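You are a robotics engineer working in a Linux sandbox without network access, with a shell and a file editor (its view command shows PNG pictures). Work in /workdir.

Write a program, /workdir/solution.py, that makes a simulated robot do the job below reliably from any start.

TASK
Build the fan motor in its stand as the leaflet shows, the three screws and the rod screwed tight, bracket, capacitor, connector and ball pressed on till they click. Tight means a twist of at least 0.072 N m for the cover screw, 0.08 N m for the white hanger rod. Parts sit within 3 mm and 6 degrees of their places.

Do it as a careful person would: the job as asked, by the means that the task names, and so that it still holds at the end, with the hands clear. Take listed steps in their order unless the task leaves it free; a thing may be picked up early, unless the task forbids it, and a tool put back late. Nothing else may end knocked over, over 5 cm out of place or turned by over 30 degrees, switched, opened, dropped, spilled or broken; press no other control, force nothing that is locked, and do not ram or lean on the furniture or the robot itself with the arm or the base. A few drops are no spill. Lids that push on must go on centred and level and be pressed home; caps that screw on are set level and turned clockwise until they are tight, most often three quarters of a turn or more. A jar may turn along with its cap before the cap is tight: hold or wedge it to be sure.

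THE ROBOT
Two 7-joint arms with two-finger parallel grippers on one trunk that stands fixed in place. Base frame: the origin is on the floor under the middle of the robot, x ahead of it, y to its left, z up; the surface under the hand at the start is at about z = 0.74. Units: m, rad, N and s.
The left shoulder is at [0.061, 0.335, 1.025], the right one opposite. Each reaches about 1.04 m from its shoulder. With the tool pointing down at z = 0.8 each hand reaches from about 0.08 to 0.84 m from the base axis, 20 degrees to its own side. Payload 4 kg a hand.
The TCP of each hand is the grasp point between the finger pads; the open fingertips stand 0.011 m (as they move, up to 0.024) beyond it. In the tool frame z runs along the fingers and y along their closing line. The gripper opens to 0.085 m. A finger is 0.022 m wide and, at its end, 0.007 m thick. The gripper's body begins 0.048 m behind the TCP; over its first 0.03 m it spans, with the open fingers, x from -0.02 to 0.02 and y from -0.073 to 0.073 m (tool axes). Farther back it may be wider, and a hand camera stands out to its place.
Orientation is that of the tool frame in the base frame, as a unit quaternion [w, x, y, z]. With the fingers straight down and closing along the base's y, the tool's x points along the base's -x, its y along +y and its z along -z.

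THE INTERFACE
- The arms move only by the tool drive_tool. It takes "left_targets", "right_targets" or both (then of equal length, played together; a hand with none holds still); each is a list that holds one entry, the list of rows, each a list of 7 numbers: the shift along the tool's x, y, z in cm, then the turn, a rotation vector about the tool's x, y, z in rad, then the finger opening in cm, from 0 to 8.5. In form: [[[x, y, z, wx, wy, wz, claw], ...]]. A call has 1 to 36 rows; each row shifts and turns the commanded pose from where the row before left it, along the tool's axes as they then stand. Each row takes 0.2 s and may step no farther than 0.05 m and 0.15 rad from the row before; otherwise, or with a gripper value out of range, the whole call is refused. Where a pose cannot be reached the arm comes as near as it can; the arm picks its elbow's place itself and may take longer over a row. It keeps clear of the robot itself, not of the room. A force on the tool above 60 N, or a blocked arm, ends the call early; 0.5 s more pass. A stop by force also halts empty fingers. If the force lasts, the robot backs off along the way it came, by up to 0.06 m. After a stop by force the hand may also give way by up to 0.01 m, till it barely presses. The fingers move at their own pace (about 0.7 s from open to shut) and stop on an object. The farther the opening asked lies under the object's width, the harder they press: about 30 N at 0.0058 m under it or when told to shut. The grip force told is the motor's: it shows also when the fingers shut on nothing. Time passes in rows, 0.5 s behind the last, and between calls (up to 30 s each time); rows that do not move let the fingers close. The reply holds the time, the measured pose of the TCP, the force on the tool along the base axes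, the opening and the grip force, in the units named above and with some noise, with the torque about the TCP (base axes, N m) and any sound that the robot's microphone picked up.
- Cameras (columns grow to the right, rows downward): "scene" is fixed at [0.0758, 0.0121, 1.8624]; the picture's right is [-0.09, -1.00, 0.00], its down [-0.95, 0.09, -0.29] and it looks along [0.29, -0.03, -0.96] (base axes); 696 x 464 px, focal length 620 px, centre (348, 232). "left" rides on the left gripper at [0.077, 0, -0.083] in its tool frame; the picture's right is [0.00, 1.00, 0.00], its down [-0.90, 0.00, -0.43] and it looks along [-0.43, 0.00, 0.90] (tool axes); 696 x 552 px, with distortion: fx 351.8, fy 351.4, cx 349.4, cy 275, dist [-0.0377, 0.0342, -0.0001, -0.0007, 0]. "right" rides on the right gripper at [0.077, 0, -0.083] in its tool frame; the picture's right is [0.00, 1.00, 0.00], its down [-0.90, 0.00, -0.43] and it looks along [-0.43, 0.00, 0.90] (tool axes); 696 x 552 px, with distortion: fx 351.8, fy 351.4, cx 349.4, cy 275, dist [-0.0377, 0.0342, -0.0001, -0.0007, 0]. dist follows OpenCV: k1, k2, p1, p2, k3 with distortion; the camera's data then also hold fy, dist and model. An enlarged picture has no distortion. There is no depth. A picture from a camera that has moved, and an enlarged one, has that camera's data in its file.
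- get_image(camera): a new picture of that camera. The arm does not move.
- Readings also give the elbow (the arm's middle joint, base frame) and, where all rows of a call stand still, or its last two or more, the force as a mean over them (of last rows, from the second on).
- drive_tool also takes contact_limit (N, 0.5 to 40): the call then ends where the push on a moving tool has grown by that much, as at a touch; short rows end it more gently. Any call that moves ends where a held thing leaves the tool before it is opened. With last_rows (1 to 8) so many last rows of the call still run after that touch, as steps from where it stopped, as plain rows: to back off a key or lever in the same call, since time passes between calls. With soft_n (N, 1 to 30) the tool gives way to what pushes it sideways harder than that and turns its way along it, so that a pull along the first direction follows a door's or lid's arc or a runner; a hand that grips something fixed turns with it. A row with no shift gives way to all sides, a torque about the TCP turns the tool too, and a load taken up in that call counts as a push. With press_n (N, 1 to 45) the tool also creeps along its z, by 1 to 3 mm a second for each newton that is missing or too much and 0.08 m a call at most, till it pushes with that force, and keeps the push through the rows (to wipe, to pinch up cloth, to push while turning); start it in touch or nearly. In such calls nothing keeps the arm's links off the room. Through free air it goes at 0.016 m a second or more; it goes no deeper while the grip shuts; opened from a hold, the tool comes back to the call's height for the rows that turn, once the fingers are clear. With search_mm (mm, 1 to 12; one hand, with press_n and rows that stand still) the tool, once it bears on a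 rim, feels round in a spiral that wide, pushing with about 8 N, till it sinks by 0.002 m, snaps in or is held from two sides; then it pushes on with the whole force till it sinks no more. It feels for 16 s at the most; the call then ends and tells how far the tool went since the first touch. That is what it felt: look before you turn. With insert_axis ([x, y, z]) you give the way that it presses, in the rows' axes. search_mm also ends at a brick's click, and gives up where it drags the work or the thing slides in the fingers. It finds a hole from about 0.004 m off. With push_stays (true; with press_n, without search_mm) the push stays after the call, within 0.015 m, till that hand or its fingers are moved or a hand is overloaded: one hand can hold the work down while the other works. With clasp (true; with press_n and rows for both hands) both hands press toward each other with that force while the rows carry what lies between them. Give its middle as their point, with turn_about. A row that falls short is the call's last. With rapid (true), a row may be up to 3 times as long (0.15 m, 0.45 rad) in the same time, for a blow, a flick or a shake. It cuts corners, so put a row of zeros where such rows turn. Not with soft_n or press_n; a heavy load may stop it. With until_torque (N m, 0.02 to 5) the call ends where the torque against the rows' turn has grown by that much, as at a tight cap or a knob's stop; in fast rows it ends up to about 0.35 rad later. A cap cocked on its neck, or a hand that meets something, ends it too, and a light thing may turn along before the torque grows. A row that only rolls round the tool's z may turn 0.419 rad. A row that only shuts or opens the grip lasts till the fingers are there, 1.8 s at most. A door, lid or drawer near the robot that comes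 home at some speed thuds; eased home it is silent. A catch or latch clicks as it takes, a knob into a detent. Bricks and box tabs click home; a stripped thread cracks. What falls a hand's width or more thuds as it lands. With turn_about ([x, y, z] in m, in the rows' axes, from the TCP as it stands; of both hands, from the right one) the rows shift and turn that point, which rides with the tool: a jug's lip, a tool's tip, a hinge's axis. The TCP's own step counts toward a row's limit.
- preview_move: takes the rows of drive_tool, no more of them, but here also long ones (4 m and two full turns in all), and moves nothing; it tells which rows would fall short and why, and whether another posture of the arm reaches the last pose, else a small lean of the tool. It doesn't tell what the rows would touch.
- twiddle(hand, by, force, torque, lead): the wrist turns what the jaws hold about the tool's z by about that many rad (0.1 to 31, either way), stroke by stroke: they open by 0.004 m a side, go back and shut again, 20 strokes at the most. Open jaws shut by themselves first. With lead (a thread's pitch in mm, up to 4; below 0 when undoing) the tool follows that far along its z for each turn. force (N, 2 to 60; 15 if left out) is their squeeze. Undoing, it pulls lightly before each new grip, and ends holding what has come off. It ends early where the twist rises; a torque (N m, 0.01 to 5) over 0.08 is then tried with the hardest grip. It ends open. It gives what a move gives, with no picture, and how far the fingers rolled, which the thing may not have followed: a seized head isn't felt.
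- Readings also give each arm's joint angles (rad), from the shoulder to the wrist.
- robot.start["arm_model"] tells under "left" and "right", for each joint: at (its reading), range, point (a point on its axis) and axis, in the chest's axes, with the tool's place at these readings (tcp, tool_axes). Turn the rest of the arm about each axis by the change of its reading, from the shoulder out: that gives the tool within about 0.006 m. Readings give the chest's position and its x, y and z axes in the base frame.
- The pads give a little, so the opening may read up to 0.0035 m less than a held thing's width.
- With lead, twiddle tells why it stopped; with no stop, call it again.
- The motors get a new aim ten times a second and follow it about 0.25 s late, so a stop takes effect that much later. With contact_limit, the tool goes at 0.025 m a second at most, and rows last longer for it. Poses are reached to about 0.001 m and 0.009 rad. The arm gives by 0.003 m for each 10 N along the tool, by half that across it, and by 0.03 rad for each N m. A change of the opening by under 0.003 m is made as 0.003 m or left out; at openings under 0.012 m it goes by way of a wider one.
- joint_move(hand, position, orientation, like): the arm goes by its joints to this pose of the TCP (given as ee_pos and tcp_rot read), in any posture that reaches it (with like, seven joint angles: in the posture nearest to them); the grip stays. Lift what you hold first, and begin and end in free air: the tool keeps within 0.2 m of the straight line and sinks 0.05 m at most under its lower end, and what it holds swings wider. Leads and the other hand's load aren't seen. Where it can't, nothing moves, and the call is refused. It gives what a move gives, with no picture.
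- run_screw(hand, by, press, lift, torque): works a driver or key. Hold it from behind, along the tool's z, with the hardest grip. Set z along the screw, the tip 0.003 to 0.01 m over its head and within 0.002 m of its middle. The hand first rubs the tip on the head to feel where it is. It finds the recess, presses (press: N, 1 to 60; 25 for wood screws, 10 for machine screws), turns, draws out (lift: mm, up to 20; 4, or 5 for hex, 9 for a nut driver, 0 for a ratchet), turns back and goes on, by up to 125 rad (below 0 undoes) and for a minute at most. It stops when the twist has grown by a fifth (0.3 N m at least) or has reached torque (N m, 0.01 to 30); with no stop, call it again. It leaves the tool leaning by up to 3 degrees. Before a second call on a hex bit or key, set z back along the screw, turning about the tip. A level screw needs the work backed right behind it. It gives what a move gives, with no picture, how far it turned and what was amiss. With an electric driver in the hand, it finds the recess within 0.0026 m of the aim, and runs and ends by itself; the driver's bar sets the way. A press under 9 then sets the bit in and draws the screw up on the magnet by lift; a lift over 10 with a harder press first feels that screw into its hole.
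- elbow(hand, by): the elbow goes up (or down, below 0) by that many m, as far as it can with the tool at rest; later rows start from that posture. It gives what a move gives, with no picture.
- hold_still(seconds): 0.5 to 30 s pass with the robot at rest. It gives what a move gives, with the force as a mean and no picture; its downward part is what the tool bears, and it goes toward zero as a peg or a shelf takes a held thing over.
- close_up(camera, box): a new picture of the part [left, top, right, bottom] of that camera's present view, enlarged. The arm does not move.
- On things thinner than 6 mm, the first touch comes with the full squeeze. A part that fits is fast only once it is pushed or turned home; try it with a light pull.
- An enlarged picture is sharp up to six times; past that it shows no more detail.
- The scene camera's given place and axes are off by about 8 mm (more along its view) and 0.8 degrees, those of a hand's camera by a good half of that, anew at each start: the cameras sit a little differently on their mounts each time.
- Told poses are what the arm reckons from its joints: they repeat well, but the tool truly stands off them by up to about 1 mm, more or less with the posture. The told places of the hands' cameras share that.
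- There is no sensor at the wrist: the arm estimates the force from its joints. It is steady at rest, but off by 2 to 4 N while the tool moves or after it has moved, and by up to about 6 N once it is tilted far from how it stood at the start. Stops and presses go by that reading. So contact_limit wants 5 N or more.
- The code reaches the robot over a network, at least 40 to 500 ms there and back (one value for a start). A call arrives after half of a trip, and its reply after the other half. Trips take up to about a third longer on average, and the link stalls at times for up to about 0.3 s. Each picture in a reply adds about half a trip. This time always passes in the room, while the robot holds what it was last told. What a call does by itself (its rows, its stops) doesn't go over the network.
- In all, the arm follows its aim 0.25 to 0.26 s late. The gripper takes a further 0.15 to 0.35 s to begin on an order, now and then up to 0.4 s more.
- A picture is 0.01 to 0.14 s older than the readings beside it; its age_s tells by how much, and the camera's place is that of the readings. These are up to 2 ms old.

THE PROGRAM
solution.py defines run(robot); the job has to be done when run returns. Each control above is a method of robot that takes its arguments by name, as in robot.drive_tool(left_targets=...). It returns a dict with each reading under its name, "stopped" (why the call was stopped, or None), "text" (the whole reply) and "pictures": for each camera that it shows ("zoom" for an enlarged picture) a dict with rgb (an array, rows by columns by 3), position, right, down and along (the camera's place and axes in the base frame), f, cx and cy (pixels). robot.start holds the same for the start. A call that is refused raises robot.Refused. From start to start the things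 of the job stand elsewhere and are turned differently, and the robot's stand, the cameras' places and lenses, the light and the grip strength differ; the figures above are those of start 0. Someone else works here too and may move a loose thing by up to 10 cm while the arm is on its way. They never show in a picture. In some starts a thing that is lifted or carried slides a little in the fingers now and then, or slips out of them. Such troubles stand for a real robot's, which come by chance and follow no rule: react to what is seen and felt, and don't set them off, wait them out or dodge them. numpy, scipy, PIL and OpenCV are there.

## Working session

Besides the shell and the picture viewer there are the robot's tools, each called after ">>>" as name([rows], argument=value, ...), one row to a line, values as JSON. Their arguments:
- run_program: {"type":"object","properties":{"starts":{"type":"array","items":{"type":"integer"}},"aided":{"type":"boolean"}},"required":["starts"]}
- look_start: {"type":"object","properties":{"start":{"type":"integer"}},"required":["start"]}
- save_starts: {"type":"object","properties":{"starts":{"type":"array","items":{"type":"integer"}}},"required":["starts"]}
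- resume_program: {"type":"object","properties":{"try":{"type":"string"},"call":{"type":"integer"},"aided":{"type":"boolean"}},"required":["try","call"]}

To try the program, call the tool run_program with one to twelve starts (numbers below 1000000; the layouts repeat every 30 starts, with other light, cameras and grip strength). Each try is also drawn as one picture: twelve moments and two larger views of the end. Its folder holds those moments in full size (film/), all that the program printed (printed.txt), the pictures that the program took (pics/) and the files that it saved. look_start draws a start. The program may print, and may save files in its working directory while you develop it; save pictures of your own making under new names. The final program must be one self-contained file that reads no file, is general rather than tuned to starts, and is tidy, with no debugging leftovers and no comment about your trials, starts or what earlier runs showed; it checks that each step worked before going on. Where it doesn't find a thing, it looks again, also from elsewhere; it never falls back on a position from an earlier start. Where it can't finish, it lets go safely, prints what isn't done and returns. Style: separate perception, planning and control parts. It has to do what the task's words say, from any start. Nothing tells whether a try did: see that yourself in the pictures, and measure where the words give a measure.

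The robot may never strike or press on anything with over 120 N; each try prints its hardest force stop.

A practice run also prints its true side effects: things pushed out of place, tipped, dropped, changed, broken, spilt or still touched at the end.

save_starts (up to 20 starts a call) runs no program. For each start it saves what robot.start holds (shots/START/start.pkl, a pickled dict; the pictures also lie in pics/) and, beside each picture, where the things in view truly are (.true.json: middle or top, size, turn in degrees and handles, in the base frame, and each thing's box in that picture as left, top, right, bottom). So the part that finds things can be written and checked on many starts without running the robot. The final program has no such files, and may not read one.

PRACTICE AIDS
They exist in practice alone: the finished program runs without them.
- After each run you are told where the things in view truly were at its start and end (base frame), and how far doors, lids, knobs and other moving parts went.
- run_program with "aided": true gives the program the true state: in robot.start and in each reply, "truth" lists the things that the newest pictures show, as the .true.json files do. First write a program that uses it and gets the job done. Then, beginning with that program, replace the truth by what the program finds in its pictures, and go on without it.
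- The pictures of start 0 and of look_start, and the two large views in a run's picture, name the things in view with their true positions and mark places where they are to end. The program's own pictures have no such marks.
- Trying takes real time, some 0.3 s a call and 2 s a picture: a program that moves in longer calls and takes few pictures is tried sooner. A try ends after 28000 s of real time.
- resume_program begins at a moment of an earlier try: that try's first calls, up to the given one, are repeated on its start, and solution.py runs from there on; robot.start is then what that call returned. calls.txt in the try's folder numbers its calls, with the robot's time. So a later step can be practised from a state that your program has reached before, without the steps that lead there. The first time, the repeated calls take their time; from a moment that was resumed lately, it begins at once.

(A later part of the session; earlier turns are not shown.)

```bash
cd /workdir && sed -n 330,630p src/g_job.py
```

```text
            raise Failure(f'the {taker.name} hand missed the {shape.name}')
        giver.set_claw(giver.load.width + 8 * MM)
        giver.load, taker.load = None, Load(shape, grip.inv().shifted(slip), width)
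        giver.back_off(0.05)
        self.park(giver)
        return taker

    def lay_down(self, hand, step, righted=False):
        """Puts the held part down, upright or as it lay, where it can be taken up again in a better way."""
        self.park(self.other(hand))
        resting = Pose() if righted else hand.carried.footing.inv() @ hand.carried.pose
        boards = Level(self.scene.bench + BOARD_HEIGHT)
        tool = plan_laying(hand, resting, self.scene, lambda thing: self.useful_grasp(self.hands, thing, boards, step))
        self.travel(hand, tool.shifted(Z * 0.03))
        self.sink(hand, tool.shifted(-Z * 12 * MM))
        self.scene.loose.append(hand.carried)
        self.let_go(hand)

    def let_go(self, hand):
        thing, width = hand.carried, hand.load.width
        hand.load = None
        hand.set_claw(width + 8 * MM)
        hand.move(above(hand.aim, thing), 15 * MM)

    # ---- Putting things in ----

    def setting(self, hand, step, carried, width, slack, now=None):
        return plan_setting(hand.arm, carried, width + 8 * MM, seat_of(step, self.scene), self.scene.things,
                            rise_of(step), slack * MM, step.shape.turns, now)

    def aligned(self, hand, step, now):
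        """The tool pose with the held part on its seat."""
        for slack in step.entry, step.drop:
            tool = self.setting(hand, step, hand.load.pose, hand.load.width, slack, now)[1]
            if tool:
                return tool
        raise Failure(f'the {step.name} cannot be put in as it is held')

    def put_in(self, hand, step):
        """Lowers the held part onto its seat; where it does not enter, looks again and tries beside.
        Gives how far above its seat it has stopped."""
        rise, tool = rise_of(step), None
        for offset in SEARCH:
            tool = self.aligned(hand, step, tool)
            if length(tool.shifted(Z * rise).p - hand.aim.p) > 2 * MM:
                self.travel(hand, tool.shifted(Z * rise), 2)
            view = self.regard(hand)
            view.hands = [*view.hands, hand.carried]
            self.remeasure(step.mate, [view], np.array([*step.offset[:2], step.mouth]) * MM, 0.6 * step.shape.size + 6 * MM)
            tool = self.aligned(hand, step, tool)
            hand.move(tool.shifted(offset + Z * (depth_of(step) + 8 * MM)))
            height = self.lower(hand, step, tool.shifted(offset - Z * 8 * MM))
            if height < step.drop * MM:
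                return height
            hand.move(hand.aim.shifted(Z * (rise - height)), rest=2)
        raise Failure(f'the {step.name} does not go in')

    def lower(self, hand, step, goal):
        """Lowers the held part, and wriggles it where it has entered but sticks. The collar may have to draw
        the shaft to the middle of the upper cover. Gives the height above the seat."""
        self.sink(hand, goal)
        for stir in 1.5 * MM, 2.5 * MM:
            height = self.height_over_seat(hand, step)
            if step.entry * MM < height < depth_of(step) - 3 * MM:
                centre = self.scene.built['upper cover'] if step.shape is COLLAR and height < 6 * MM else hand.carried
                hand.push(8, stir, (centre.pose.p - hand.carried.pose.p) * [1, 1, 0])
                self.check_load(hand)
        return self.height_over_seat(hand, step)

    def height_over_seat(self, hand, step):
        return hand.carried.pose.p[2] - seat_of(step, self.scene).p[2]

    def remeasure(self, name, views, mouth=None, radius=0.0):
        """Fits a part of the motor anew, and last by its edges round the mouth that another part is to enter."""
        thing = self.scene.built[name]
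        for view in views:
            view.explain(self.scene.near(thing.middle, 0.1, but=thing))
        pose = fit(thing.shape, thing.pose, views, 1.5 * MM, BUILT_IN)
        if radius:
            pose = fit(thing.shape.detail(mouth, radius), pose, views, 0.8 * MM, (0.3 * MM, 0.3 * MM) + BUILT_IN[2:5] + (1e-4,))
        self.scene.built[name] = Thing(thing.shape, pose)

    def press(self, hand, forces):
        """Pushes down, harder and harder, till something snaps or slides."""
        start = hand.pose.p[2]
        for force in forces:
            if not self.link.snapped and start - hand.pose.p[2] < 5 * MM:
                hand.push(force)

    def gauge(self, step, then=None, within=np.inf):
        """Feels with the fingertips how far a part stands above its seat; if asked, after doing something to it,
        provided it is there and within that height."""
        hand, tool, opening, rise = plan_push(self.by_nearness(), step, self.scene)
        self.park(self.other(hand))
        hand.set_claw(opening)
        self.travel(hand, tool.shifted(Z * rise))
        height = self.sink(hand, tool.shifted(-Z * 6 * MM)) - 6 * MM
        if then and MISSING < height < within:
            then(hand)
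            hand.move(hand.aim.shifted(Z * 3 * MM))
            height = self.sink(hand, tool.shifted(-Z * 6 * MM)) - 6 * MM
        hand.move(tool.shifted(Z * rise))
        return height

    def inspect(self, step):
        """Makes sure that a part is on its seat: by sight, and by touch where a doubt remains."""
        sure = self.scene.built[step.name].quality > 0
        views = self.look_twice(self.by_nearness()[0], self.scene.built[step.name])
        self.remeasure(step.name, views)
        seated = looks_seated(self.scene.built[step.name], views)
        if step.shape in PUSHES and not (sure and seated):
            height = self.gauge(step, lambda hand: hand.push(10, MM))
            if abs(height) > 2.2 * MM:
                self.unbuild(step, height)
        elif not seated:
            self.unbuild(step, 0.0)

    def unbuild(self, step, height):
        """Takes note that a part is not on its seat after all, but at that height or missing."""
        thing = Thing(step.shape, self.scene.built.pop(step.name).pose.shifted(Z * height))
        (self.scene.loose if height > MISSING else self.lost).append(thing)
        raise Failure(f'the {step.name} is not on its seat')

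    def snap_home(self, step):
        if not self.link.snapped:
            height = self.gauge(step, lambda hand: self.press(hand, (22, 32, 42)), step.entry * MM)
            if not (self.link.snapped or MISSING < height < MM):
                self.unbuild(step, height)

    # ---- Screwing ----

    def tighten_screw(self, step):
        """Turns a screw till the pads slip round its head, which takes more twist than is asked for."""
        screw, height = self.scene.built[step.name].pose, self.gauge(step)
        if not MISSING < height < step.entry * MM:
            self.unbuild(step, height)
        hand, offset, first, middle, last = plan_screw_strokes(self.by_nearness(), screw, self.scene.motor)
        self.park(self.other(hand))
        hand.set_claw(16 * MM)
        look = functools.partial(self.look, hand, screw.p + Z * 0.02, 0.03, 0.16, 8, middle)
        for turns in [max(height + MM, 0) / SCREW_PITCH + 0.2] + [0.9] * 5:
            self.wind_screw(hand, functools.partial(screw_tool, screw, offset), first, last, turns)
            before = look()
            before.explain([self.scene.built[step.mate]])
            screw = screw_head(screw, before)
            held = self.nip_screw(hand, functools.partial(screw_tool, screw, 0.6 * offset), middle)
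            if held and likeness(screw, before, look()) > 0.9 and self.gauge(step) < 1.2 * MM:
                return
            hand.set_claw(16 * MM)
        self.unbuild(step, self.gauge(step))

    def wind_screw(self, hand, tool_at, first, last, turns):
        """Runs a screw down in long strokes, till the turns are made or the head slips from the pads."""
        forth = [tool_at(bearing, 0.3 * MM) for bearing in np.linspace(first, last, 11)]
        back = [tool_at(bearing, 3 * MM) for bearing in np.linspace(last, first, 9)]
        self.travel(hand, tool_at(first, 0.02))
        self.sink(hand, back[-1])
        for stroke in range(int(turns * 2 * np.pi / (first - last)) + 1):
            if hand.play([*back[:9 * (stroke > 0)], forth[0], 0.0, *forth[1:], 16 * MM], rapid=True):
                hand.set_claw(16 * MM)
                break
            hand.raise_elbow()
        hand.move(hand.aim.shifted(Z * 0.015))

    def nip_screw(self, hand, tool_at, middle):
        """An eighth of a turn with a deep grip. Tells whether the pads kept hold of the head."""
        stroke = [tool_at(middle + angle, -0.5 * MM) for angle in np.linspace(0.4, -0.4, 9)]
        self.travel(hand, stroke[0].shifted(Z * 0.015))
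        self.sink(hand, stroke[0])
        hand.play([0.0, *stroke[1:]])
        held = hand.opening > 7.8 * MM
        hand.set_claw(16 * MM)
        hand.move(hand.aim.shifted(Z * 0.015))
        return held

    def tighten_rod(self, step):
        rod, bracket = (self.scene.built[name].pose for name in (step.name, 'bracket'))
        tight = False
        for _ in range(4):
            height = self.gauge(step)
            if not MISSING < height < step.entry * MM:
                self.unbuild(step, height)
            if tight and height < 1.5 * MM:
                return
            turner, turning, holder, holding = plan_rod_turning(self.hands, rod, upright(bracket.p, self.scene.motor.yaw),
                                                                self.scene.things)
            self.park(turner)
            holder.set_claw(56 * MM)
            self.travel(holder, holding @ Pose(-Z * 0.05))
            holder.feel(holding, 10)
            holder.set_claw(0)
            tight = self.turn_rod(turner, turning, height)
            self.park(turner)
            holder.set_claw(56 * MM)
            holder.move(holding @ Pose(-Z * 0.05))
        raise Failure('the rod does not come tight')

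    def turn_rod(self, hand, turning, height):
        """Runs the rod nearly down in long strokes, and then turns it till the twist rises. Tells whether it did."""
        rolls = [turning @ upright((0, 0, 0), roll) for roll in np.linspace(-2.5, 2.5, 13)]
        advance = ROD_PITCH * 5 / (2 * np.pi)
        hand.set_claw(32 * MM)
        self.travel(hand, rolls[0].shifted(Z * 0.05))
        self.sink(hand, rolls[0])
        strokes = int((height - 0.6 * MM) / advance)
        for stroke in range(strokes):
            forth = [pose.shifted(-Z * advance * (stroke + k / 12)) for k, pose in enumerate(rolls)]
            back = [pose.shifted(-Z * advance * (stroke + 1)) for pose in rolls[::-1]]
            if hand.play([0.0, *forth[1:], 32 * MM, *back[1:7 if stroke == strokes - 1 else 13]], rapid=True):
                break
        tight = any(hand.twiddle(6.0, 0.15, ROD_PITCH) for _ in range(3))
        hand.set_claw(32 * MM)
        hand.move(hand.aim.shifted(Z * 0.06))
        return tight

    # ---- The steps ----

    def place(self, step):
        hand = self.fetch(step)
        self.link.snapped = False
        height = self.put_in(hand, step)
        if step.finish == 'snap':
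            self.press(hand, (20, 30))
        self.scene.built[step.name] = Thing(step.shape, seat_of(step, self.scene), float(height < step.entry * MM))
        self.let_go(hand)

    def recover(self, step):
        """Gets both hands free after something has failed, and finds what has been lost. A part that has
        slipped right over its seat may have fallen into place."""
        if any(hand.load for hand in self.hands):
            self.link.act('hold_still', seconds=1.5)
        for hand in self.hands:
            dropped = hand.load and not hand.holds(hand.load.width) and hand.carried
            if dropped:
                hand.load, seat = None, seat_of(step, self.scene)
                if length((dropped.pose.p - seat.p)[:2]) < 5 * MM:
                    self.scene.built[step.name] = Thing(step.shape, seat, 0)
                else:
                    self.lost.append(dropped)
            if not hand.load and hand.opening > hand.claw + 2 * MM:
                hand.set_claw(hand.opening + 8 * MM)
            if dropped:
                hand.back_off(0.04)
        for hand in self.hands:
            if hand.load:
                self.lay_down(hand, step)
        while self.lost:
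            thing = self.lost.pop()
            self.search(thing.shape, thing.middle)

    def work(self, step):
        finish = {'snap': self.snap_home, 'tighten screw': self.tighten_screw, 'tighten rod': self.tighten_rod}
        self.recover(step)
        if step.name not in self.scene.built:
            self.place(step)
        if step.finish:
            finish[step.finish](step)
        if step.shape is not SCREW:
            self.inspect(step)

    def persist(self, name, action, most):
        """Tries an action till it works out."""
        for setbacks in range(most):
            self.setbacks = setbacks
            try:
                return action()
            except Failure as failure:
                print(f'{name}: {failure}')
        raise Failure(f'giving up at the {name}')

    def build(self):
        self.persist('first look', self.set_up, 3)
        for step in self.steps:
            self.link.snapped = False
            self.persist(step.name, functools.partial(self.work, step), 10)
            self.done.append(step)

    def withdraw(self):
        """Sets down what is still held, and takes both hands clear."""
        for hand in self.hands:
            with contextlib.suppress(Failure):
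                if hand.load:
                    self.sink(hand, hand.aim.shifted(Z * (self.scene.bench - hand.carried.skin[:, 2].min())))
                    self.let_go(hand)
            with contextlib.suppress(Failure):
                self.park(hand)


def run(robot):
    job = Job(robot)
    try:
        job.build()
    except Failure as failure:
        print(f'{failure}; not done: {", ".join(step.name for step in job.steps if step not in job.done)}')
    job.withdraw()
```

```bash
cd /workdir && cat src/d_perception.py
```

```text
# ======================================================================================
# Perception
# ======================================================================================

# Spans of log(red / green), log(blue / green) and log brightness against the picture's median.
COLOURS = {
    'light': ((-0.4, 0.4), (-0.4, 0.4), (0.05, 9)),
    'pale': ((-0.13, 0.08), (-0.14, 0.2), (-0.15, 9)),
    'grey': ((-0.13, 0.14), (-0.25, 0.2), (-0.7, 9)),
    'black': ((-0.13, 0.09), (-0.1, 0.22), (-9, -0.25)),
    'blue': ((-9, -0.1), (0.3, 9), (-9, 9)),
    'brass': ((0.0, 0.38), (-9, -0.48), (-9, 9)),
    'lime': ((-0.13, 0.1), (-0.6, 0.15), (-0.5, 9)),
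    'copper': ((0.33, 9), (-9, 0), (-9, 9)),
    'brown': ((0.12, 0.45), (-0.4, 0), (-9, -0.26)),
    'green': ((-0.4, -0.13), (-0.2, 0.1), (-0.7, 0.7)),
}
COLOUR_BLUR = 0.03, 0.05, 0.1
LEAST_QUALITY, FAIR_QUALITY, GOOD_QUALITY = 0.3, 0.5, 0.65

# How far a thing may be expected to be off, along and about x, y and z.
LOOSE = (5 * MM, 5 * MM, 5 * MM, 0.3, 0.3, 0.3)
LEVEL = (5 * MM, 5 * MM, 0.05 * MM, 0.001, 0.001, 0.3)
BUILT_IN = (MM, MM, 0.01 * MM, 0.0005, 0.0005, 0.02)
HELD = (MM, MM, 0.01 * MM, 0.0005, 0.0005, 0.0005)
SPOTTED = (3 * MM, 3 * MM, 3 * MM, 0.05, 0.05, 0.05)


class View:
    """An enlarged picture with the place of its camera."""

    def __init__(self, picture, camera_error=Pose(), white=np.ones(3), hands=()):
        axes = np.array([picture['right'], picture['down'], picture['along']]).T
        self.told = Pose(picture['position'], orthonormal(axes))
        self.camera = self.told @ camera_error
        self.focal, self.centre = picture['f'], np.array([picture['cx'], picture['cy']]) - 0.5
        self.rgb = cv2.GaussianBlur(picture['rgb'].astype(np.float32), (0, 0), 0.9)
        self.size = np.array(self.rgb.shape[1::-1])
        self.white, self.hands = white, hands
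        self.explain([])

    def project(self, points):
        seen = self.camera.inv() @ points
        return seen[..., :2] / np.maximum(seen[..., 2:], 0.01) * self.focal + self.centre

    def inside(self, pixels):
        u, v = pixels[..., 0], pixels[..., 1]
        return (u > 2) & (v > 2) & (u < self.size[0] - 3) & (v < self.size[1] - 3)

    def pixel_size(self, point):
        return (self.camera.inv() @ point)[2] / self.focal

    def ground(self, pixels, height):
        rays = np.c_[(pixels - self.centre) / self.focal, np.ones(len(pixels))] @ self.camera.R.T
        return self.camera.p + rays * (height - self.camera.p[2]) / np.minimum(rays[:, 2:], -0.3)

    def colour(self, name):
        """How much each pixel is of that colour, from 0 to 1. Steel is what is greyer than its surroundings."""
        if name not in self.maps:
            red, green, blue = cv2.split(np.log((self.rgb + 8) / np.float32(self.white)))
            if name == 'steel':
                chroma = np.hypot(red - green, blue - green)
                around = cv2.medianBlur(np.uint8(np.minimum(chroma, 1) * 255), 71) / np.float32(255)
                share = np.clip(0.5 + (0.65 * around - chroma) / 0.06, 0, 1)
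            else:
                values = red - green, blue - green, green - np.median(green[::4, ::4])
                share = np.prod([np.clip(0.5 + np.minimum(value - low, high - value) / (2 * blur), 0, 1)
                                 for value, (low, high), blur in zip(values, COLOURS[name], COLOUR_BLUR)], 0)
            self.maps[name] = share * self.unexplained
        return self.maps[name]

    def explain(self, things):
        """Takes note of things in the view: they hide edges, and their colours are not those of other things."""
        self.blinds = [thing for thing in [*things, *self.hands] if self.inside(self.project(thing.skin)).any()]
        self.maps, self.unexplained = {}, np.ones(self.rgb.shape[:2], np.uint8)
        for thing in self.blinds:
            if thing.shape is not STRIP and thing not in self.hands:
                pixels, radius = self.project(thing.skin), int(3.5 * MM / self.pixel_size(thing.middle))
                for pixel in pixels[self.inside(pixels)].astype(int).tolist():
                    cv2.circle(self.unexplained, pixel, radius, 0, -1)

    def grain(self, blur):
        """The direction of the edges near each pixel, as the cosine and sine of twice its angle."""
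        blur = round(max(blur, 0.8), 1)
        if blur not in self.maps:
            light = np.log(self.rgb + 30)
            dx, dy = cv2.Sobel(light, -1, 1, 0, scale=1 / 8), cv2.Sobel(light, -1, 0, 1, scale=1 / 8)
            xx, yy, xy = (cv2.GaussianBlur(product.sum(2), (0, 0), blur) for product in (dx * dx, dy * dy, dx * dy))
            self.maps[blur] = np.dstack([xx - yy, 2 * xy]) / (xx + yy + 0.025 ** 2)[..., None]
        return self.maps[blur]

    def project_shifted(self, points, shifts):
        seen = np.float32(self.camera.inv() @ points) + np.float32(shifts @ self.camera.R)[:, None]
        return seen[..., :2] * (np.float32(self.focal) / np.maximum(seen[..., 2:], 0.01)) + np.float32(self.centre)

    def paint_score(self, shape, pose, shifts=np.zeros((1, 3))):
        """How well the colours agree with a thing at each of the shifts, from 0 to 1."""
        scores = []
        for name, shows, points in shape.coat(pose):
            pixels = self.project_shifted(pose @ points, shifts)
            share = sample(self.colour(name), pixels)
            scores.append(((share if shows else 1 - share) * self.inside(pixels)).mean(1))
        return np.prod(scores, axis=0) ** (2 / max(len(scores), 2))

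    def edge_score(self, shape, pose, shifts=np.zeros((1, 3)), slack=0.0):
        """The share of a thing's edges that the picture bears out, at each of the shifts."""
        points, directions = self.outline(shape, pose)
        if len(points) < 8:
            return np.zeros(len(shifts))
        du, dv = unit(self.project(points + directions * 0.1 * MM) - self.project(points)).T
        pixels = self.project_shifted(points, shifts)
        grain = sample(self.grain(slack / self.pixel_size(pose.p)), pixels)
        agreement = grain[..., 0] * (dv * dv - du * du) - grain[..., 1] * 2 * du * dv
        return (np.maximum(agreement, 0) ** 2 * self.inside(pixels)).mean(1)

    def outline(self, shape, pose):
        """Points and directions of the edges that this view can show of a thing."""
        edges = shape.outline(pose.inv() @ self.camera.p)
        points, directions = pose @ edges[:, :3], edges[:, 3:] @ pose.R.T
        clear = np.ones(len(points), bool)
        for blind in self.blinds:
            clear &= ~blind.hides(points, self.camera.p)
        return points[clear], directions[clear]

    def edge_offsets(self, points, directions, reach):
        """How far from each point, across its edge, the picture shows an edge."""
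        across = unit(np.cross(directions, points - self.camera.p))
        pixel = self.pixel_size(points.mean(0))
        reach = max(reach / pixel, 2)
        steps = np.arange(-int(reach) - 2, int(reach) + 3)
        pixels = self.project(points[:, None] + across[:, None] * steps[:, None] * pixel)
        profile = sample(self.rgb, pixels)
        slope = length(profile[:, 2:] - profile[:, :-2]) / (profile.mean((1, 2))[:, None] + 30)
        before, here, after = slope[:, :-2], slope[:, 1:-1], slope[:, 2:]
        merit = ((here >= before) & (here > after)) * here * np.exp(-(steps[2:-2] / reach) ** 2)
        best = np.arange(len(points)), merit.argmax(1)
        fine = 0.5 * (before[best] - after[best]) / np.minimum(before[best] - 2 * here[best] + after[best], -1e-6)
        weight = np.clip(merit[best] / 0.1 - 0.3, 0, 1) * self.inside(pixels).all(1)
        return (steps[2:-2][best[1]] + np.clip(fine, -1, 1)) * pixel, across, weight


def sample(image, pixels):
    flat = np.float32(pixels).reshape(-1, 2)
    rows = np.resize(flat, (len(flat) // 1024 + 1, 1024, 2))
    values = cv2.remap(image, rows, None, cv2.INTER_LINEAR, borderMode=cv2.BORDER_REPLICATE)
    return values.reshape(-1, *image.shape[2:])[:len(flat)].reshape(pixels.shape[:-1] + image.shape[2:])


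def fit(shape, pose, views, reach=2 * MM, leeway=LOOSE, axes=np.eye(3)):
    """Moves a thing till its edges lie on those in the views. The leeway says how far it may be
    expected to shift along and to turn about the axes."""
    start, stiffness = pose, (0.3 * MM / np.array(leeway)) ** 2
    for reach in np.geomspace(reach, 0.3 * MM, 7):
        middle = pose @ shape.middle
        rows, offsets, weights = [np.zeros((0, 6))], [[]], [[]]
        for view in views:
            points, directions = view.outline(shape, pose)
            if len(points):
                offset, across, weight = view.edge_offsets(points, directions, reach)
                rows.append(np.c_[across @ axes, np.cross(points - middle, across) @ axes])
                offsets.append(offset)
                weights.append(weight)
        rows, offsets, weights = np.vstack(rows), np.concatenate(offsets), np.concatenate(weights)
        back = np.r_[(start @ shape.middle - middle) @ axes, turn_vector(start.R @ pose.R.T) @ axes]
        step = np.zeros(6)
        for _ in range(4):
            trust = weights / (1 + ((offsets - rows @ step) / (reach / 3)) ** 2)
            step = np.linalg.solve(rows.T @ (rows * trust[:, None]) + np.diag(stiffness),
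                                   rows.T @ (trust * offsets) + stiffness * back)
        pose = pose.turned(turn(axes @ step[3:]), middle).shifted(axes @ step[:3])
    return pose


def evidence(shape, pose, views):
    return np.mean([view.edge_score(shape, pose)[0] for view in views])


def quality(shape, pose, views):
    """How well the views bear a thing out by its edges and its paints, from 0 to 1."""
    def merit(view):
        shown = len(view.outline(shape, pose)[0]) / max(len(shape.outline(pose.inv() @ view.camera.p)), 1)
        edges, paints = np.r_[view.edge_score(shape, pose), view.paint_score(shape, pose)] ** shape.cues
        return shown ** 0.5 * edges * (0.1 + 0.9 * paints)

    return np.mean([merit(view) for view in views])


def grid(low, high, step):
    x, y = np.meshgrid(*(np.arange(low[k], high[k] + step / 2, step) for k in (0, 1)), indexing='ij')
    return np.c_[x.ravel(), y.ravel(), np.zeros(x.size)]


def sightings(view, shape, floor, most, near=None, lies=None):
    """The likeliest places of a shape that rests at the floor's height: first by colour, then by edges."""
    corners = view.ground(view.size * np.array([[0, 0], [0, 1], [1, 0], [1, 1]]), floor)
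    coarse, fine = np.clip(shape.size / 5, 2 * MM, 6 * MM), max(0.7 * MM, shape.size / 50)
    low, high = (corners.min(0), corners.max(0)) if near is None else (near[0] - near[1], near[0] + near[1])
    places = grid(low, high, coarse) + Z * floor
    pixels, across = view.project(places), int(2.5 * shape.size / view.pixel_size(places.mean(0)))
    nearby = cv2.blur(view.colour(shape.paints[0][0]), (across, across))
    places = places[view.inside(pixels) & (sample(nearby, pixels) > 0.015)]
    nudges = grid(-coarse * np.ones(2), coarse * np.ones(2), fine)
    found = []
    for lie in (lies or shape.lies) if len(places) else ():
        period = 2 * np.pi if lie.tilt > 0.1 else 2 * np.pi / shape.turns if shape.turns else 0
        count = int(period * shape.size / (2 * coarse)) + 1
        yaws = np.arange(count) * period / count
        scores = np.array([view.paint_score(shape, upright((0, 0, 0), yaw) @ lie, places) for yaw in yaws])
        for _ in range(most):
            best = scores.max(0).argmax()
            place, fitness = places[best], scores[:, best].copy()
            if fitness.max() < 0.25:
                break
            scores[:, length(places - place) < max(0.8 * shape.size, 3 * coarse)] = 0
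            steps = int(coarse / fine) + 1 if period else 1
            trials = []
            for yaw in yaws[fitness >= 0.7 * fitness.max()]:
                for offset in ((np.arange(steps) + 0.5) / steps - 0.5) * period / count:
                    pose = upright(place, yaw + offset) @ lie
                    score = view.edge_score(shape, pose, nudges, fine / 2) + 0.3 * view.paint_score(shape, pose, nudges)
                    trials.append((score.max(), pose.shifted(nudges[score.argmax()])))
            found.append(max(trials, key=lambda trial: trial[0])[1])
    return found


def fitted(shape, start, views, reach, leeway=LOOSE, axes=np.eye(3)):
    pose = fit(shape, start, views, reach, leeway, axes)
    return Thing(shape, pose, quality(shape, pose, views))


def settle(shape, pose, views, bench):
    """Fits a loose thing: level on a board or on the bare bench, or leaning if that explains the views better."""
    pivot, footing = pose @ shape.paints[0][2].mean(0), Thing(shape, pose).footing
    sight = (pivot - views[0].camera.p) / (pivot - views[0].camera.p)[2]
    flatten = swing(footing.axis, Z)
    level, footing = pose.turned(flatten, pivot), footing.turned(flatten, pivot)
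    around = (pose @ shape.middle) * [1, 1, 0] + ring_points(shape.size + 3 * MM, bench, 2 * MM)
    bare = float(sample(views[0].colour('green'), views[0].project(around)).mean())
    floors = [bench + BOARD_HEIGHT] * (bare < 0.9) + [bench] * (bare > 0.2)
    best = finest(fitted(shape, level.shifted(sight * (floor - footing.p[2])), views, 2 * MM, LEVEL) for floor in floors)
    if shape.leans and 0.03 < best.quality < (0.8 if bare > 0.1 else 0.45):
        starts = [pose] + [level.turned(turn(heading(k * np.pi / 4) * shape.leans), pivot) for k in range(8)]
        tilted = finest(fitted(shape, start, views, 2 * MM) for start in starts)
        if tilted.quality > best.quality + 0.07:
            return tilted
    return best


def finest(things):
    return max(things, key=lambda thing: thing.quality, default=None)


def spot(shape, guess, views, reach, turns=()):
    """Finds a thing in mid-air or on other things. It is within reach of the guess, or of the guess after
    one of the turns."""
    shifts = np.array(list(itertools.product(np.linspace(-reach, reach, 13), repeat=3)))
    trials = []
    for vector in [0 * Z, *turns]:
        pose = guess.turned(turn(vector), guess @ shape.middle)
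        scores = sum(view.edge_score(shape, pose, shifts, reach / 12) for view in views)
        pose = fit(shape, pose.shifted(shifts[scores.argmax()]), views, reach / 5, SPOTTED)
        trials.append(Thing(shape, pose, evidence(shape, pose, views) - 0.06 * bool(trials)))
    return finest(trials)


def swings(axis):
    """The turns that a thing may have made between the pads."""
    return [axis * angle * DEG for angle in (-24, -12, 12, 24)]


def perched(shape, guess, views):
    """Finds a part that rests on the motor or its stand, maybe askew."""
    return spot(shape, guess, views, 9 * MM, [heading(k * np.pi / 2) * min(0.25, 5 * MM / shape.size) for k in range(4)])


def held_pose(thing, tool, views):
    """Where a thing is between the fingers. The first view, the hand's own, tells that best, but not whether the
    thing has slid along the fingers or swung between them. A view from the side does, if it is by more than a little."""
    shape, pose = thing.shape, thing.pose
    seen = spot(shape, pose, views, 3 * MM)
    if seen.quality < GOOD_QUALITY:
        seen = max(seen, spot(shape, pose, views, 7 * MM, swings(tool.R[:, 1])),
                   key=lambda trial: trial.quality + 0.04 * (trial is seen))
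    if len(views) > 1 and seen.quality > LEAST_QUALITY:
        swung, slid = seen.pose.R @ pose.R.T, (seen.middle - thing.middle) @ tool.R
        if length(turn_vector(swung)) * shape.size > 0.8 * MM:
            pose = pose.turned(swung, thing.middle)
        pose = pose.shifted(tool.R @ (slid * [1, 1, abs(slid[2]) > 1.2 * MM]))
    return fit(shape, pose, views[:1], 1.2 * MM, HELD, tool.R)


def screw_head(screw, view):
    """Where a screw in the motor is, seen from above."""
    shifts = grid(-2.5 * MM * np.ones(2), 2.5 * MM * np.ones(2), 0.25 * MM)
    start = screw.shifted(shifts[view.edge_score(SCREW, screw, shifts, 0.15 * MM).argmax()])
    return fit(SCREW, start, [view], 0.5 * MM, BUILT_IN)


def likeness(screw, before, after):
    """How alike two views from one place show the cross in a screw's head: near 1 if it has not turned."""
    top = screw.p + Z * 20 * MM
    disc = np.vstack([ring_points(radius * MM, 0, 0.15 * MM) for radius in np.arange(0.6, 2.5, 0.2)])
    shifts = grid(-0.8 * MM * np.ones(2), 0.8 * MM * np.ones(2), 0.08 * MM)
    old = sample(before.rgb, before.project(top + disc)).mean(-1)
    new = sample(after.rgb, after.project_shifted(top + disc, shifts)).mean(-1)
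    return np.max(unit(new - new.mean(1, keepdims=True)) @ unit(old - old.mean()))


def looks_seated(thing, views):
    """Whether the views bear a part out where it is to be, and not better higher up or askew."""
    free = fit(thing.shape, thing.pose, views)
    astray = abs(free.p[2] - thing.pose.p[2]) > 1.8 * MM or free.tilt > 5 * DEG
    there, elsewhere = (evidence(thing.shape, pose, views) for pose in (thing.pose, free))
    return there > LEAST_QUALITY and not (astray and elsewhere > there + 0.12)


def recognise(views, shapes, bench, known):
    """The things of these shapes that the views show, beside the known ones. Large things come first, so
    that no part of one is taken for a small thing."""
    found = []
    for shape in sorted(set(shapes), key=lambda shape: -shape.size):
        count, others, candidates, chosen = shapes.count(shape), [*known, *found], [], []
        for view in views:
            view.explain(others)
        for lie in shape.lies:
            if len(chosen) == count and chosen[-1].quality > GOOD_QUALITY:
                break
            candidates += [settle(shape, pose, [view], bench) for view in views
                           for pose in sightings(view, shape, bench + BOARD_HEIGHT, count + 2, lies=[lie])
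                           if possible(Thing(shape, pose), others)]
            chosen = []
            for thing in sorted(candidates, key=lambda thing: -thing.quality):
                if len(chosen) < count and thing.quality > LEAST_QUALITY and possible(thing, others + chosen):
                    chosen.append(thing)
        found += chosen
    return found


def find_on_stand(views, shape, motor, known):
    """A thing that has fallen onto the stand or into the motor, in a list; or an empty list."""
    for view in views:
        view.explain([])
    floors = motor.p[2] + np.array([PLATE_HEIGHT - RIM_HEIGHT, -20 * MM, 0, 25 * MM, 55 * MM])
    guesses = [pose for view in views for floor in floors for pose in sightings(view, shape, floor, 2, (motor.p, 0.1))]
    guesses = sorted(guesses, key=lambda pose: -evidence(shape, pose, views))[:8]
    things = [perched(shape, guess, views) for guess in guesses]
    best = finest(thing for thing in things if possible(thing, [other for other in known if other.shape is shape]))
    return [best] if best and best.quality > FAIR_QUALITY else []


def possible(thing, others):
    """Whether a thing can be where it seems to be. A screw only stands in its strip."""
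    if thing.shape is SCREW and thing.pose.tilt < 0.5:
        if not any(other.shape is STRIP and other.distance(thing.pose.p) < 5 * MM for other in others):
            return False
    return not any(clash(thing, other) for other in others)


def clash(a, b):
    """Whether two things would take up the same room."""
    if a.shape is b.shape:
        return length(a.middle - b.middle) < 0.8 * a.shape.size
    if {a.shape, b.shape} == {SCREW, STRIP} or length(a.middle - b.middle) > a.shape.size + b.shape.size:
        return False
    small, large = sorted((a, b), key=lambda thing: thing.shape.size)
    above = small.middle + Z * np.arange(0, 0.06, 3 * MM)[:, None]
    return large.distance(above).min() < 0 or (large.distance(small.skin) < -MM).mean() > 0.15


def right_way_up(thing, view):
    """The capacitor's larger line of print is the one nearer to its top."""
    if thing.shape is not CAPACITOR or not thing.fallen:
        return thing
    face = spots(np.arange(-13, 13, 0.25), [8], np.linspace(3, 23, 100))
    ink = sample(view.rgb[..., 1], view.project(thing.pose @ face)).reshape(-1, 100).std(0)
    rows = np.flatnonzero(ink > 0.5 * ink.max())
    if np.diff(rows, append=0).argmax() < len(rows) / 2:
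        return thing
    return Thing(CAPACITOR, thing.pose.turned(turn(thing.pose.R[:, 1] * np.pi), thing.middle), thing.quality)


class Ground:
    """The top of the bench and of the boards near a thing: what does not show green is taken for a board."""

    def __init__(self, view, point, bench):
        self.bench, self.low = bench, point[:2] - 50 * MM
        cells = grid(self.low, self.low + 100 * MM, MM) + Z * (bench + BOARD_HEIGHT)
        bare = sample(view.colour('green'), view.project(cells)).reshape(101, 101) > 0.5
        self.gap = np.pad(ndimage.distance_transform_edt(ndimage.median_filter(bare, 3)), 1) * MM

    def distance(self, points):
        gap = self.gap[tuple(np.clip(np.round((points[:, :2] - self.low) / MM).astype(int) + 1, 0, 102).T)]
        above = points[:, 2] - self.bench - BOARD_HEIGHT
        return np.minimum(np.where(gap > 0, np.hypot(gap, np.maximum(above, 0)), above), above + BOARD_HEIGHT)


class Level:
    """Level ground."""

    def __init__(self, height):
        self.height = height

    def distance(self, points):
        return points[:, 2] - self.height


def find_stand(view, bench, near=None):
    """The lower cover, as a camera sees it that may sit some millimetres off its told place."""
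    starts = [pose for guess in sightings(view, LOWER_COVER, bench, 2, near) for depth in range(-28, 29, 7)
              for pose in sightings(view, LOWER_COVER, bench + depth * MM, 1, (guess.p, 18 * MM))]
    stand = finest(fitted(LOWER_COVER, start, [view], 3 * MM, LOOSE[:3] + LEVEL[3:]) for start in starts)
    stand = stand and fitted(LOWER_COVER, stand.pose, [view], 1.2 * MM)
    if stand is None or stand.quality < GOOD_QUALITY or stand.pose.tilt > 3.5 * DEG:
        return None
    return stand.pose @ upright((0, 0, 0), wrap(stand.pose.yaw, EAR_ANGLES[1]) - stand.pose.yaw)


def calibrate(sights, rim=None):
    """How a camera sits off its told place, from its views and where the lower cover seems to be in them; where
    that cover is; and how far the views disagree. The height of the rim, if known, settles what they leave open."""
    views, stands = zip(*sights)
    marks = np.array([heading(angle) * EAR_RADIUS for angle in EAR_ANGLES])
    seen = [(view.camera.inv() @ stand) @ marks for view, stand in zip(views, stands)]

    def unpack(x):
        return Pose(x[:3], turn(x[3:6])), upright([x[6], x[7], rim or x[8]], x[9])

    def misses(x):
        error, cover = unpack(x)
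        return np.concatenate([((view.told @ error) @ points - cover @ marks).ravel()
                               for view, points in zip(views, seen)] + [x[:6] * 0.01])

    result = least_squares(misses, np.r_[np.zeros(6), stands[0].p, stands[0].yaw], x_scale=MM)
    return *unpack(result.x), np.abs(result.fun).max()


def white_of(view, stand):
    """The colour that white has in a camera's pictures, from the lower cover's rim."""
    rim = np.median(sample(view.rgb, view.project(stand @ band(0, 65.5))), 0)
    return rim / rim[1]
```

```bash
cd /workdir && cat dev/harness.py dev/lg dev/mk.sh dev/off.py; ls; ls runs 2>/dev/null | tail -20
```

```text
# ---------------- development harness (not part of the final program) ----------------
import pickle, time, traceback, os, glob
np.set_printoptions(precision=1, suppress=True, linewidth=200)
DEV = dict(skip=[], until=None)
#OPTIONS
class Spy:
    def __init__(s, robot): s.r = robot; s.start = robot.start; s.Refused = robot.Refused; s.truth = None; s.calls = 0; s.clock = robot.start.get('clock', 0); s.hist = []
    def __getattr__(s, n):
        def f(**k):
            s.calls += 1
            r = getattr(s.r, n)(**k)
            if r.get('truth'): s.truth = r['truth']['things'] if isinstance(r['truth'], dict) else r['truth']
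            s.clock = r.get('clock', s.clock)
            extra = [l for l in r['text'].split('\n') if l.startswith('heard')]
            if r.get('stopped') and 'as much as was asked' not in r['stopped']: extra.append(r['stopped'][:170])
            if n == 'twiddle': extra += [l for l in r['text'].split('\n') if l.startswith(('fingers rolled', 'strokes', 'stopped'))]
            if n == 'elbow': extra.append('elbow')
            if extra: log('!!', n, extra)
            return r
        return f
SPY = None; LOG = open('log.txt', 'w'); PICS = []
def log(*a):
    LOG.write('%4d %5.0f ' % (SPY.calls, SPY.clock) + ' '.join(('%.2f' % x if isinstance(x, (float, np.floating)) else str(x)) for x in a) + '\n'); LOG.flush()
class V(np.ndarray):
    def __str__(s): return '(' + ' '.join('%.1f' % x for x in np.ravel(s)) + ')'
    __format__ = lambda s, f: str(s)
def mm(p): return np.round(np.asarray(p) * 1e3, 1).view(V)
def deg(p): return 'tilt %.1f yaw %.1f' % (p.tilt / DEG, p.yaw / DEG)
REC = open('rec.pkl', 'wb')
def overlay(tag, view, *things):
    pickle.dump(dict(tag=tag, at=SPY.calls, call=view.call, camera=(view.camera.p, view.camera.R), white=view.white, things=[(s.name, p.p, p.R) for s, p in things], blinds=[(t.shape.name, t.pose.p, t.pose.R, getattr(t.shape, 'opening', 0)) for t in view.blinds], truth=SPY.truth), REC); REC.flush()
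    im = np.ascontiguousarray(view.rgb[:, :, ::-1]).astype(np.uint8)
    for (shape, pose), col in zip(things, [(0, 0, 255), (0, 255, 0), (255, 0, 0)] * 9):
        for u in view.project(view.outline(shape, pose)[0]): cv2.circle(im, (int(np.clip(u[0], -999, 2999) * 16), int(np.clip(u[1], -999, 2999) * 16)), 14, col, -1, cv2.LINE_AA, 4)
    cv2.putText(im, '%d %s' % (SPY.calls, tag), (4, 24), 0, 0.8, (0, 255, 255), 2)
    os.makedirs('ov', exist_ok=True); PICS.append(0); cv2.imwrite('ov/%04d_%03d_%s.jpg' % (SPY.calls, len(PICS), tag.replace(' ', '_')), im)
def truth_of(thing):
    key = thing.shape.name.split()[-1]
    c = [o for o in SPY.truth or [] if key in o['name']]
    if not c: return ''
    o = min(c, key=lambda o: np.linalg.norm(np.array(o['centre']) - thing.middle))
    return 'truth d%s t%s y%s' % (mm(thing.middle - o['centre']), o['tilt'], o['yaw'])
def after(owner, name, hook):
    d = owner if isinstance(owner, dict) else None
    old = d[name] if d else getattr(owner, name)
    def new(*a, **k):
        r = old(*a, **k)
        try: hook(r, *a, **k)
        except Exception: log('hook', name, traceback.format_exc()[-300:])
        return r
    d.__setitem__(name, new) if d else setattr(owner, name, new)
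G = globals(); LAST = {}
after(G, 'gripper_shape', lambda r, o: setattr(r, 'opening', o))
after(Job, 'look_twice', lambda r, *a: LAST.update(views=r))
def _cal(r, job, hand): log('calibrated', hand.name, mm(hand.camera_error.p), mm(turn_vector(hand.camera_error.R)), 'motor', mm(job.scene.motor.p), deg(job.scene.motor), 'bias', mm(hand.bias), 'miss', LAST['miss'] * 1e3, 'n', LAST['n'], 'white', hand.white * 100)
after(G, 'calibrate', lambda r, v, *a: LAST.update(miss=r[2], n=len(v)))
after(Job, 'calibrate', _cal)
def _rec(r, views, shapes, *a):
    log('recognised', len(r), 'of', len(shapes), ' '.join('%s %.2f %d,%d;' % (t.shape.name, t.quality, *(t.middle[:2] * 1e3)) for t in r))
    if len(r) < len(shapes) or len(shapes) < 3:
        for v in views[:8]: v.explain([]); overlay('survey', v, *[(t.shape, t.pose) for t in r])
after(G, 'recognise', _rec)
def _ex(r, job, hand, thing):
    log('examined', hand.name, thing.shape.name, 'q', r[0].quality, mm(r[0].middle), deg(r[0].pose), 'moved', mm(r[0].middle - thing.middle), truth_of(r[0]))
    for v in LAST['views']: overlay('examine', v, (thing.shape, r[0].pose))
after(Job, 'examine', _ex)
def _cg(r, job, hands, thing, *a):
    g = r[0]; c = thing.footing.inv() @ g.tool
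    log('grasp', r[1], g.hand.name, 'in footing', mm(c.p), 'lean %.0f' % (angle_between(c.axis, -Z) / DEG), 'tilt %.0f' % (angle_between(g.tool.axis, -Z) / DEG), 'roll %.0f' % (g.hand.arm.roll(g.tool) / DEG), 'open', mm(g.opening))
after(Job, 'choose_grasp', _cg)
def _fit(r, shape, pose, views, reach=0, leeway=None, axes=None):
    if sys._getframe(2).f_code.co_name == 'pick':
        log('hover', mm(r.p - pose.p), 'edge', views[0].edge_score(shape, r)[0]); overlay('hover', views[0], (shape, r))
    if sys._getframe(2).f_code.co_name == 'fitted' and sys._getframe(3).f_code.co_name == 'inspect': LAST['seen'] = r
import sys
after(G, 'fit', _fit)
after(Job, 'pick', lambda r, job, g, t: log('picked', 'opening', mm(g.hand.opening), 'in hand', mm(g.hand.load.pose.p), 'grip', float(g.hand.reading('gripper_force'))))
after(Job, 'sink', lambda r, job, h, d: log('  sank', h.name, 'left', mm(r), 'at', mm(h.pose.p), 'F', h.reading('force')))
after(Hand, 'picture', lambda r, *a: setattr(r, 'call', SPY.calls))
def _mv(r, h, *a, **k):
    if DEV.get('moves'): log('    moved', h.name, mm(h.aim.p), 'res', mm(h.pose.p - h.aim.p), mm(turn_vector(h.pose.R @ h.aim.R.T)))
after(Hand, 'move', _mv); after(Hand, 'feel', _mv); after(Hand, 'swing_to', _mv)
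def _hp(r, thing, tool, views):
    LAST['hviews'] = views; LAST['hedges'] = [round(float(v.edge_score(thing.shape, r)[0]), 2) for v in views]
after(G, 'held_pose', _hp)
_regard = Job.regard
def regard(job, hand):
    old = hand.load.pose; before = hand.carried; r = _regard(job, hand); new = hand.load.pose; s = LAST['spot']; V = LAST['hviews']
    log('  regard', hand.load.shape.name, 'shift', mm(new @ hand.load.shape.middle - old @ hand.load.shape.middle), 'turn %.1f' % (turn_vector(new.R @ old.R.T)[1] / DEG), 'edges', LAST['hedges'],
        'spot', mm((s.middle - before.middle) @ hand.pose.R), (turn_vector(s.pose.R @ before.pose.R.T) @ hand.pose.R / DEG).view(globals()['V']), 'q', float(s.quality),
        'eye %s' % ('%.0f' % (wrap(bearing_of(V[1].camera.p - before.middle) - lean_and_bearing(hand.pose)[1]) / DEG) if len(V) > 1 else None), truth_of(hand.carried))
    for v in V: overlay('regard', v, (hand.load.shape, hand.carried.pose)); 
    pickle.dump(dict(tag='held', at=SPY.calls, tool=(hand.pose.p, hand.pose.R), before=(before.shape.name, before.pose.p, before.pose.R)), REC)
    return r
Job.regard = regard
_rem = Job.remeasure
def remeasure(job, name, views, *a):
    old = job.scene.built[name]; _rem(job, name, views, *a); new = job.scene.built[name]
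    if sys._getframe(1).f_code.co_name != 'inspect': log('  remeasured', name, mm(new.pose.p - old.pose.p), deg(new.pose), 'edges', [round(float(v.edge_score(new.shape, new.pose)[0]), 2) for v in views])
    for v in views: overlay('mate ' + name, v, (new.shape, new.pose))
Job.remeasure = remeasure
def _spot(r, shape, guess, views, *a):
    LAST['spot'] = r
    if sys._getframe(2).f_code.co_name == 'held_pose': return
    log('  spotted', mm(r.pose.p - guess.p), turn_vector(r.pose.R @ guess.R.T) / DEG, [round(float(v.edge_score(shape, r.pose)[0]), 2) for v in views], truth_of(r))
    for v in views: overlay('spot', v, (shape, r.pose))
after(G, 'spot', _spot)
after(Job, 'lower', lambda r, *a: log('  over seat', mm(r)))
after(Job, 'lay_down', lambda r, job, *a: log('laid down', mm(job.scene.loose[-1].middle), deg(job.scene.loose[-1].pose)))
after(Hand, 'follow', lambda r, h, g, *a: r or log('  MISSED aim', h.name, mm(g.p), mm(h.pose.p - g.p), h.reading('joint angles')))
after(Hand, 'push', lambda r, h, f, s=0, a=0: log('  pushed', f, mm(s), mm(a), mm(h.pose.p), 'F', h.reading('force'), h.link.snapped))
after(Job, 'gauge', lambda r, job, step, *a: log('  gauged', mm(r)))
def peek(h):
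    if not DEV.get('peek'): return ''
    h.picture(h.pose @ (Z * 0.024), 0.03); c = [o for o in SPY.truth or [] if o['name'] in ('cover screw', 'white hanger rod')]
    return [(o['centre'], o['yaw']) for o in c if length(np.array(o['centre'][:2]) - h.pose.p[:2]) < 0.015]
after(Hand, 'twiddle', lambda r, h, *a: log('  twiddled', r, a, mm(h.pose.p), 'bearing %.0f' % (lean_and_bearing(h.pose)[1] / DEG), mm(h.opening), peek(h)))
after(Job, 'nip_screw', lambda r, job, h, *a: log('  nipped', r, peek(h)))
def _lk(r, s, a, b): log('  likeness', float(r)); overlay('head', a, (SCREW, s)); overlay('head', b)
after(G, 'likeness', _lk)
after(Job, 'wind_screw', lambda r, job, h, t, f, l, turns: log('  wound', turns, 'first %.0f last %.0f' % (f / DEG, l / DEG), peek(h)))
after(Job, 'pass_over', lambda r, *a: log('passed; in hand', mm(r.load.pose.p), 'opening', mm(r.opening)))
def _ins(r, job, step):
    t = job.scene.built[step.name]; V = LAST['views']; s = fit(step.shape, t.pose, V, 2 * MM); e = lambda p: [round(float(v.edge_score(step.shape, p)[0]), 2) for v in V]
    log('inspect', step.name, 'miss', mm(t.pose.p - seat_of(step, job.scene).p), e(t.pose), 'free', mm(s.p - t.pose.p), 'tilt %.1f' % (s.tilt / DEG), e(s), truth_of(t))
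after(Job, 'inspect', _ins)
_print = print
def print(*a): log('PRINT', *a); _print(*a)
SHAPES = {s.name: s for s in list(G.values()) if isinstance(s, Shape)}
def freeze(job):
    th = lambda t: (t.shape.name, t.pose.p, t.pose.R, t.quality)
    sc = job.scene
    return dict(motor=(sc.motor.p, sc.motor.R), loose=[th(t) for t in sc.loose], fixtures=[th(t) for t in sc.fixtures], built={k: th(t) for k, t in sc.built.items()},
                hands=[(h.bias, h.camera_error.p, h.camera_error.R, h.white, h.aim.p, h.aim.R, h.claw) for h in job.hands], calls=SPY.calls, start={k: (v if k != 'pictures' else {n: dict(p, rgb=p['rgb'][:, :, :1] * 0) for n, p in v.items()}) for k, v in SPY.start.items()}, readings={k: v for k, v in job.link.readings.items() if k != 'pictures'})
def thaw(job, d):
    th = lambda x: Thing(SHAPES[x[0]], Pose(x[1], x[2]), x[3]); sc = job.scene
    sc.motor = Pose(*d['motor']); sc.loose = [th(x) for x in d['loose']]; sc.fixtures = [th(x) for x in d['fixtures']]; sc.built = {k: th(x) for k, x in d['built'].items()}
    job.link.readings = d['readings']
    for h, x in zip(job.hands, d['hands']): h.bias = x[0]; h.camera_error = Pose(x[1], x[2]); h.white = x[3]; h.aim = Pose(x[4], x[5]); h.claw = x[6]
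_work, _set_up, _run = Job.work, Job.set_up, run
STATE = None
def work(job, step):
    if STATE and step.name in STATE['built']: return
    if DEV['until'] == step.name: raise KeyboardInterrupt
    if job.setbacks: return _work(job, step)
    pickle.dump(freeze(job), open('state_%04d.pkl' % SPY.calls, 'wb'))
    log('=====', step.name, 'cpu %.0f' % time.process_time(), time.strftime('%H:%M'))
    return _work(job, step)
def set_up(job):
    if STATE: thaw(job, STATE)
    else: _set_up(job)
Job.work, Job.set_up = work, set_up
def run(robot):
    global SPY, STATE
    SPY = Spy(robot)
    if robot.start.get('clock', 0) > 1:
        best = None
        for f in glob.glob('/workdir/runs/*_start%s/state_*.pkl' % os.getcwd().split('start')[-1].split('_')[0]):
            d = pickle.load(open(f, 'rb')); e = abs(d['readings']['clock'] - robot.start['clock']) + 1e3 * np.abs(np.array(d['readings']['left_ee_pos']) - robot.start['left_ee_pos']).max()
            if best is None or e < best[0]: best = (e, f, d)
        STATE = best[2]; SPY.start = STATE['start']; SPY.calls = STATE['calls']; log('resumed', best[:2])
    try: _run(SPY)
    except KeyboardInterrupt: pass
    except Exception: log(traceback.format_exc()); _print(traceback.format_exc()[-600:])
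    log('end cpu %.0f' % time.process_time())
#!/bin/bash
# lg run from to [exclude regex]
awk -v a=${2:-0} -v b=${3:-99999} '$1>=a && $1<=b' /workdir/runs/$1/log.txt | grep -v "${4:-zzzz}" | sed 's/  */ /g; s/tilt 0.0 //; s/-0\.0/0/g; s/ F \[.*//' | cut -c1-${W:-190}
#!/bin/bash
# usage: mk.sh ['python options']
cd /workdir; cat src/*.py > /tmp/sol.py; python3 - "$1" <<'P'
import sys
open('/workdir/solution.py','w').write(open('/tmp/sol.py').read()+open('/workdir/dev/harness.py').read().replace('#OPTIONS',sys.argv[1]))
P
python3 -m pyflakes solution.py 2>/dev/null | head; python3 -c "import ast;ast.parse(open('/workdir/solution.py').read())"
# offline job from a saved state
exec(open('/workdir/dev/lib.py').read())
for f in sorted(glob.glob('/workdir/src/[f-z]_*.py')): exec(compile(open(f).read(),f,'exec'))
def load(path):
    d=pickle.load(open(path,'rb'))
    class R: start=d['start']; Refused=Exception
    job=Job(R()); th=lambda x: Thing(SHAPES[x[0]],Pose(x[1],x[2]),x[3]); sc=job.scene
    sc.motor=Pose(*d['motor']); sc.loose=[th(x) for x in d['loose']]; sc.fixtures=[th(x) for x in d['fixtures']]; sc.built={k:th(x) for k,x in d['built'].items()}
    job.link.readings=d['readings']
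    for h,x in zip(job.hands,d['hands']): h.bias=x[0]; h.camera_error=Pose(x[1],x[2]); h.white=x[3]; h.aim=Pose(x[4],x[5]); h.claw=x[6]
    return job
dev
mont.py
pics
runs
shots
solution.py
src
start0
tab.py
tab.txt
tab2.py
026_start5
026_start6
027_start0
028_start0
029_start1
029_start10
029_start11
029_start15
029_start17
029_start19
029_start2
029_start22
029_start3
029_start4
029_start5
029_start7
030_start0
030_start17
030_start2
030_start7
```

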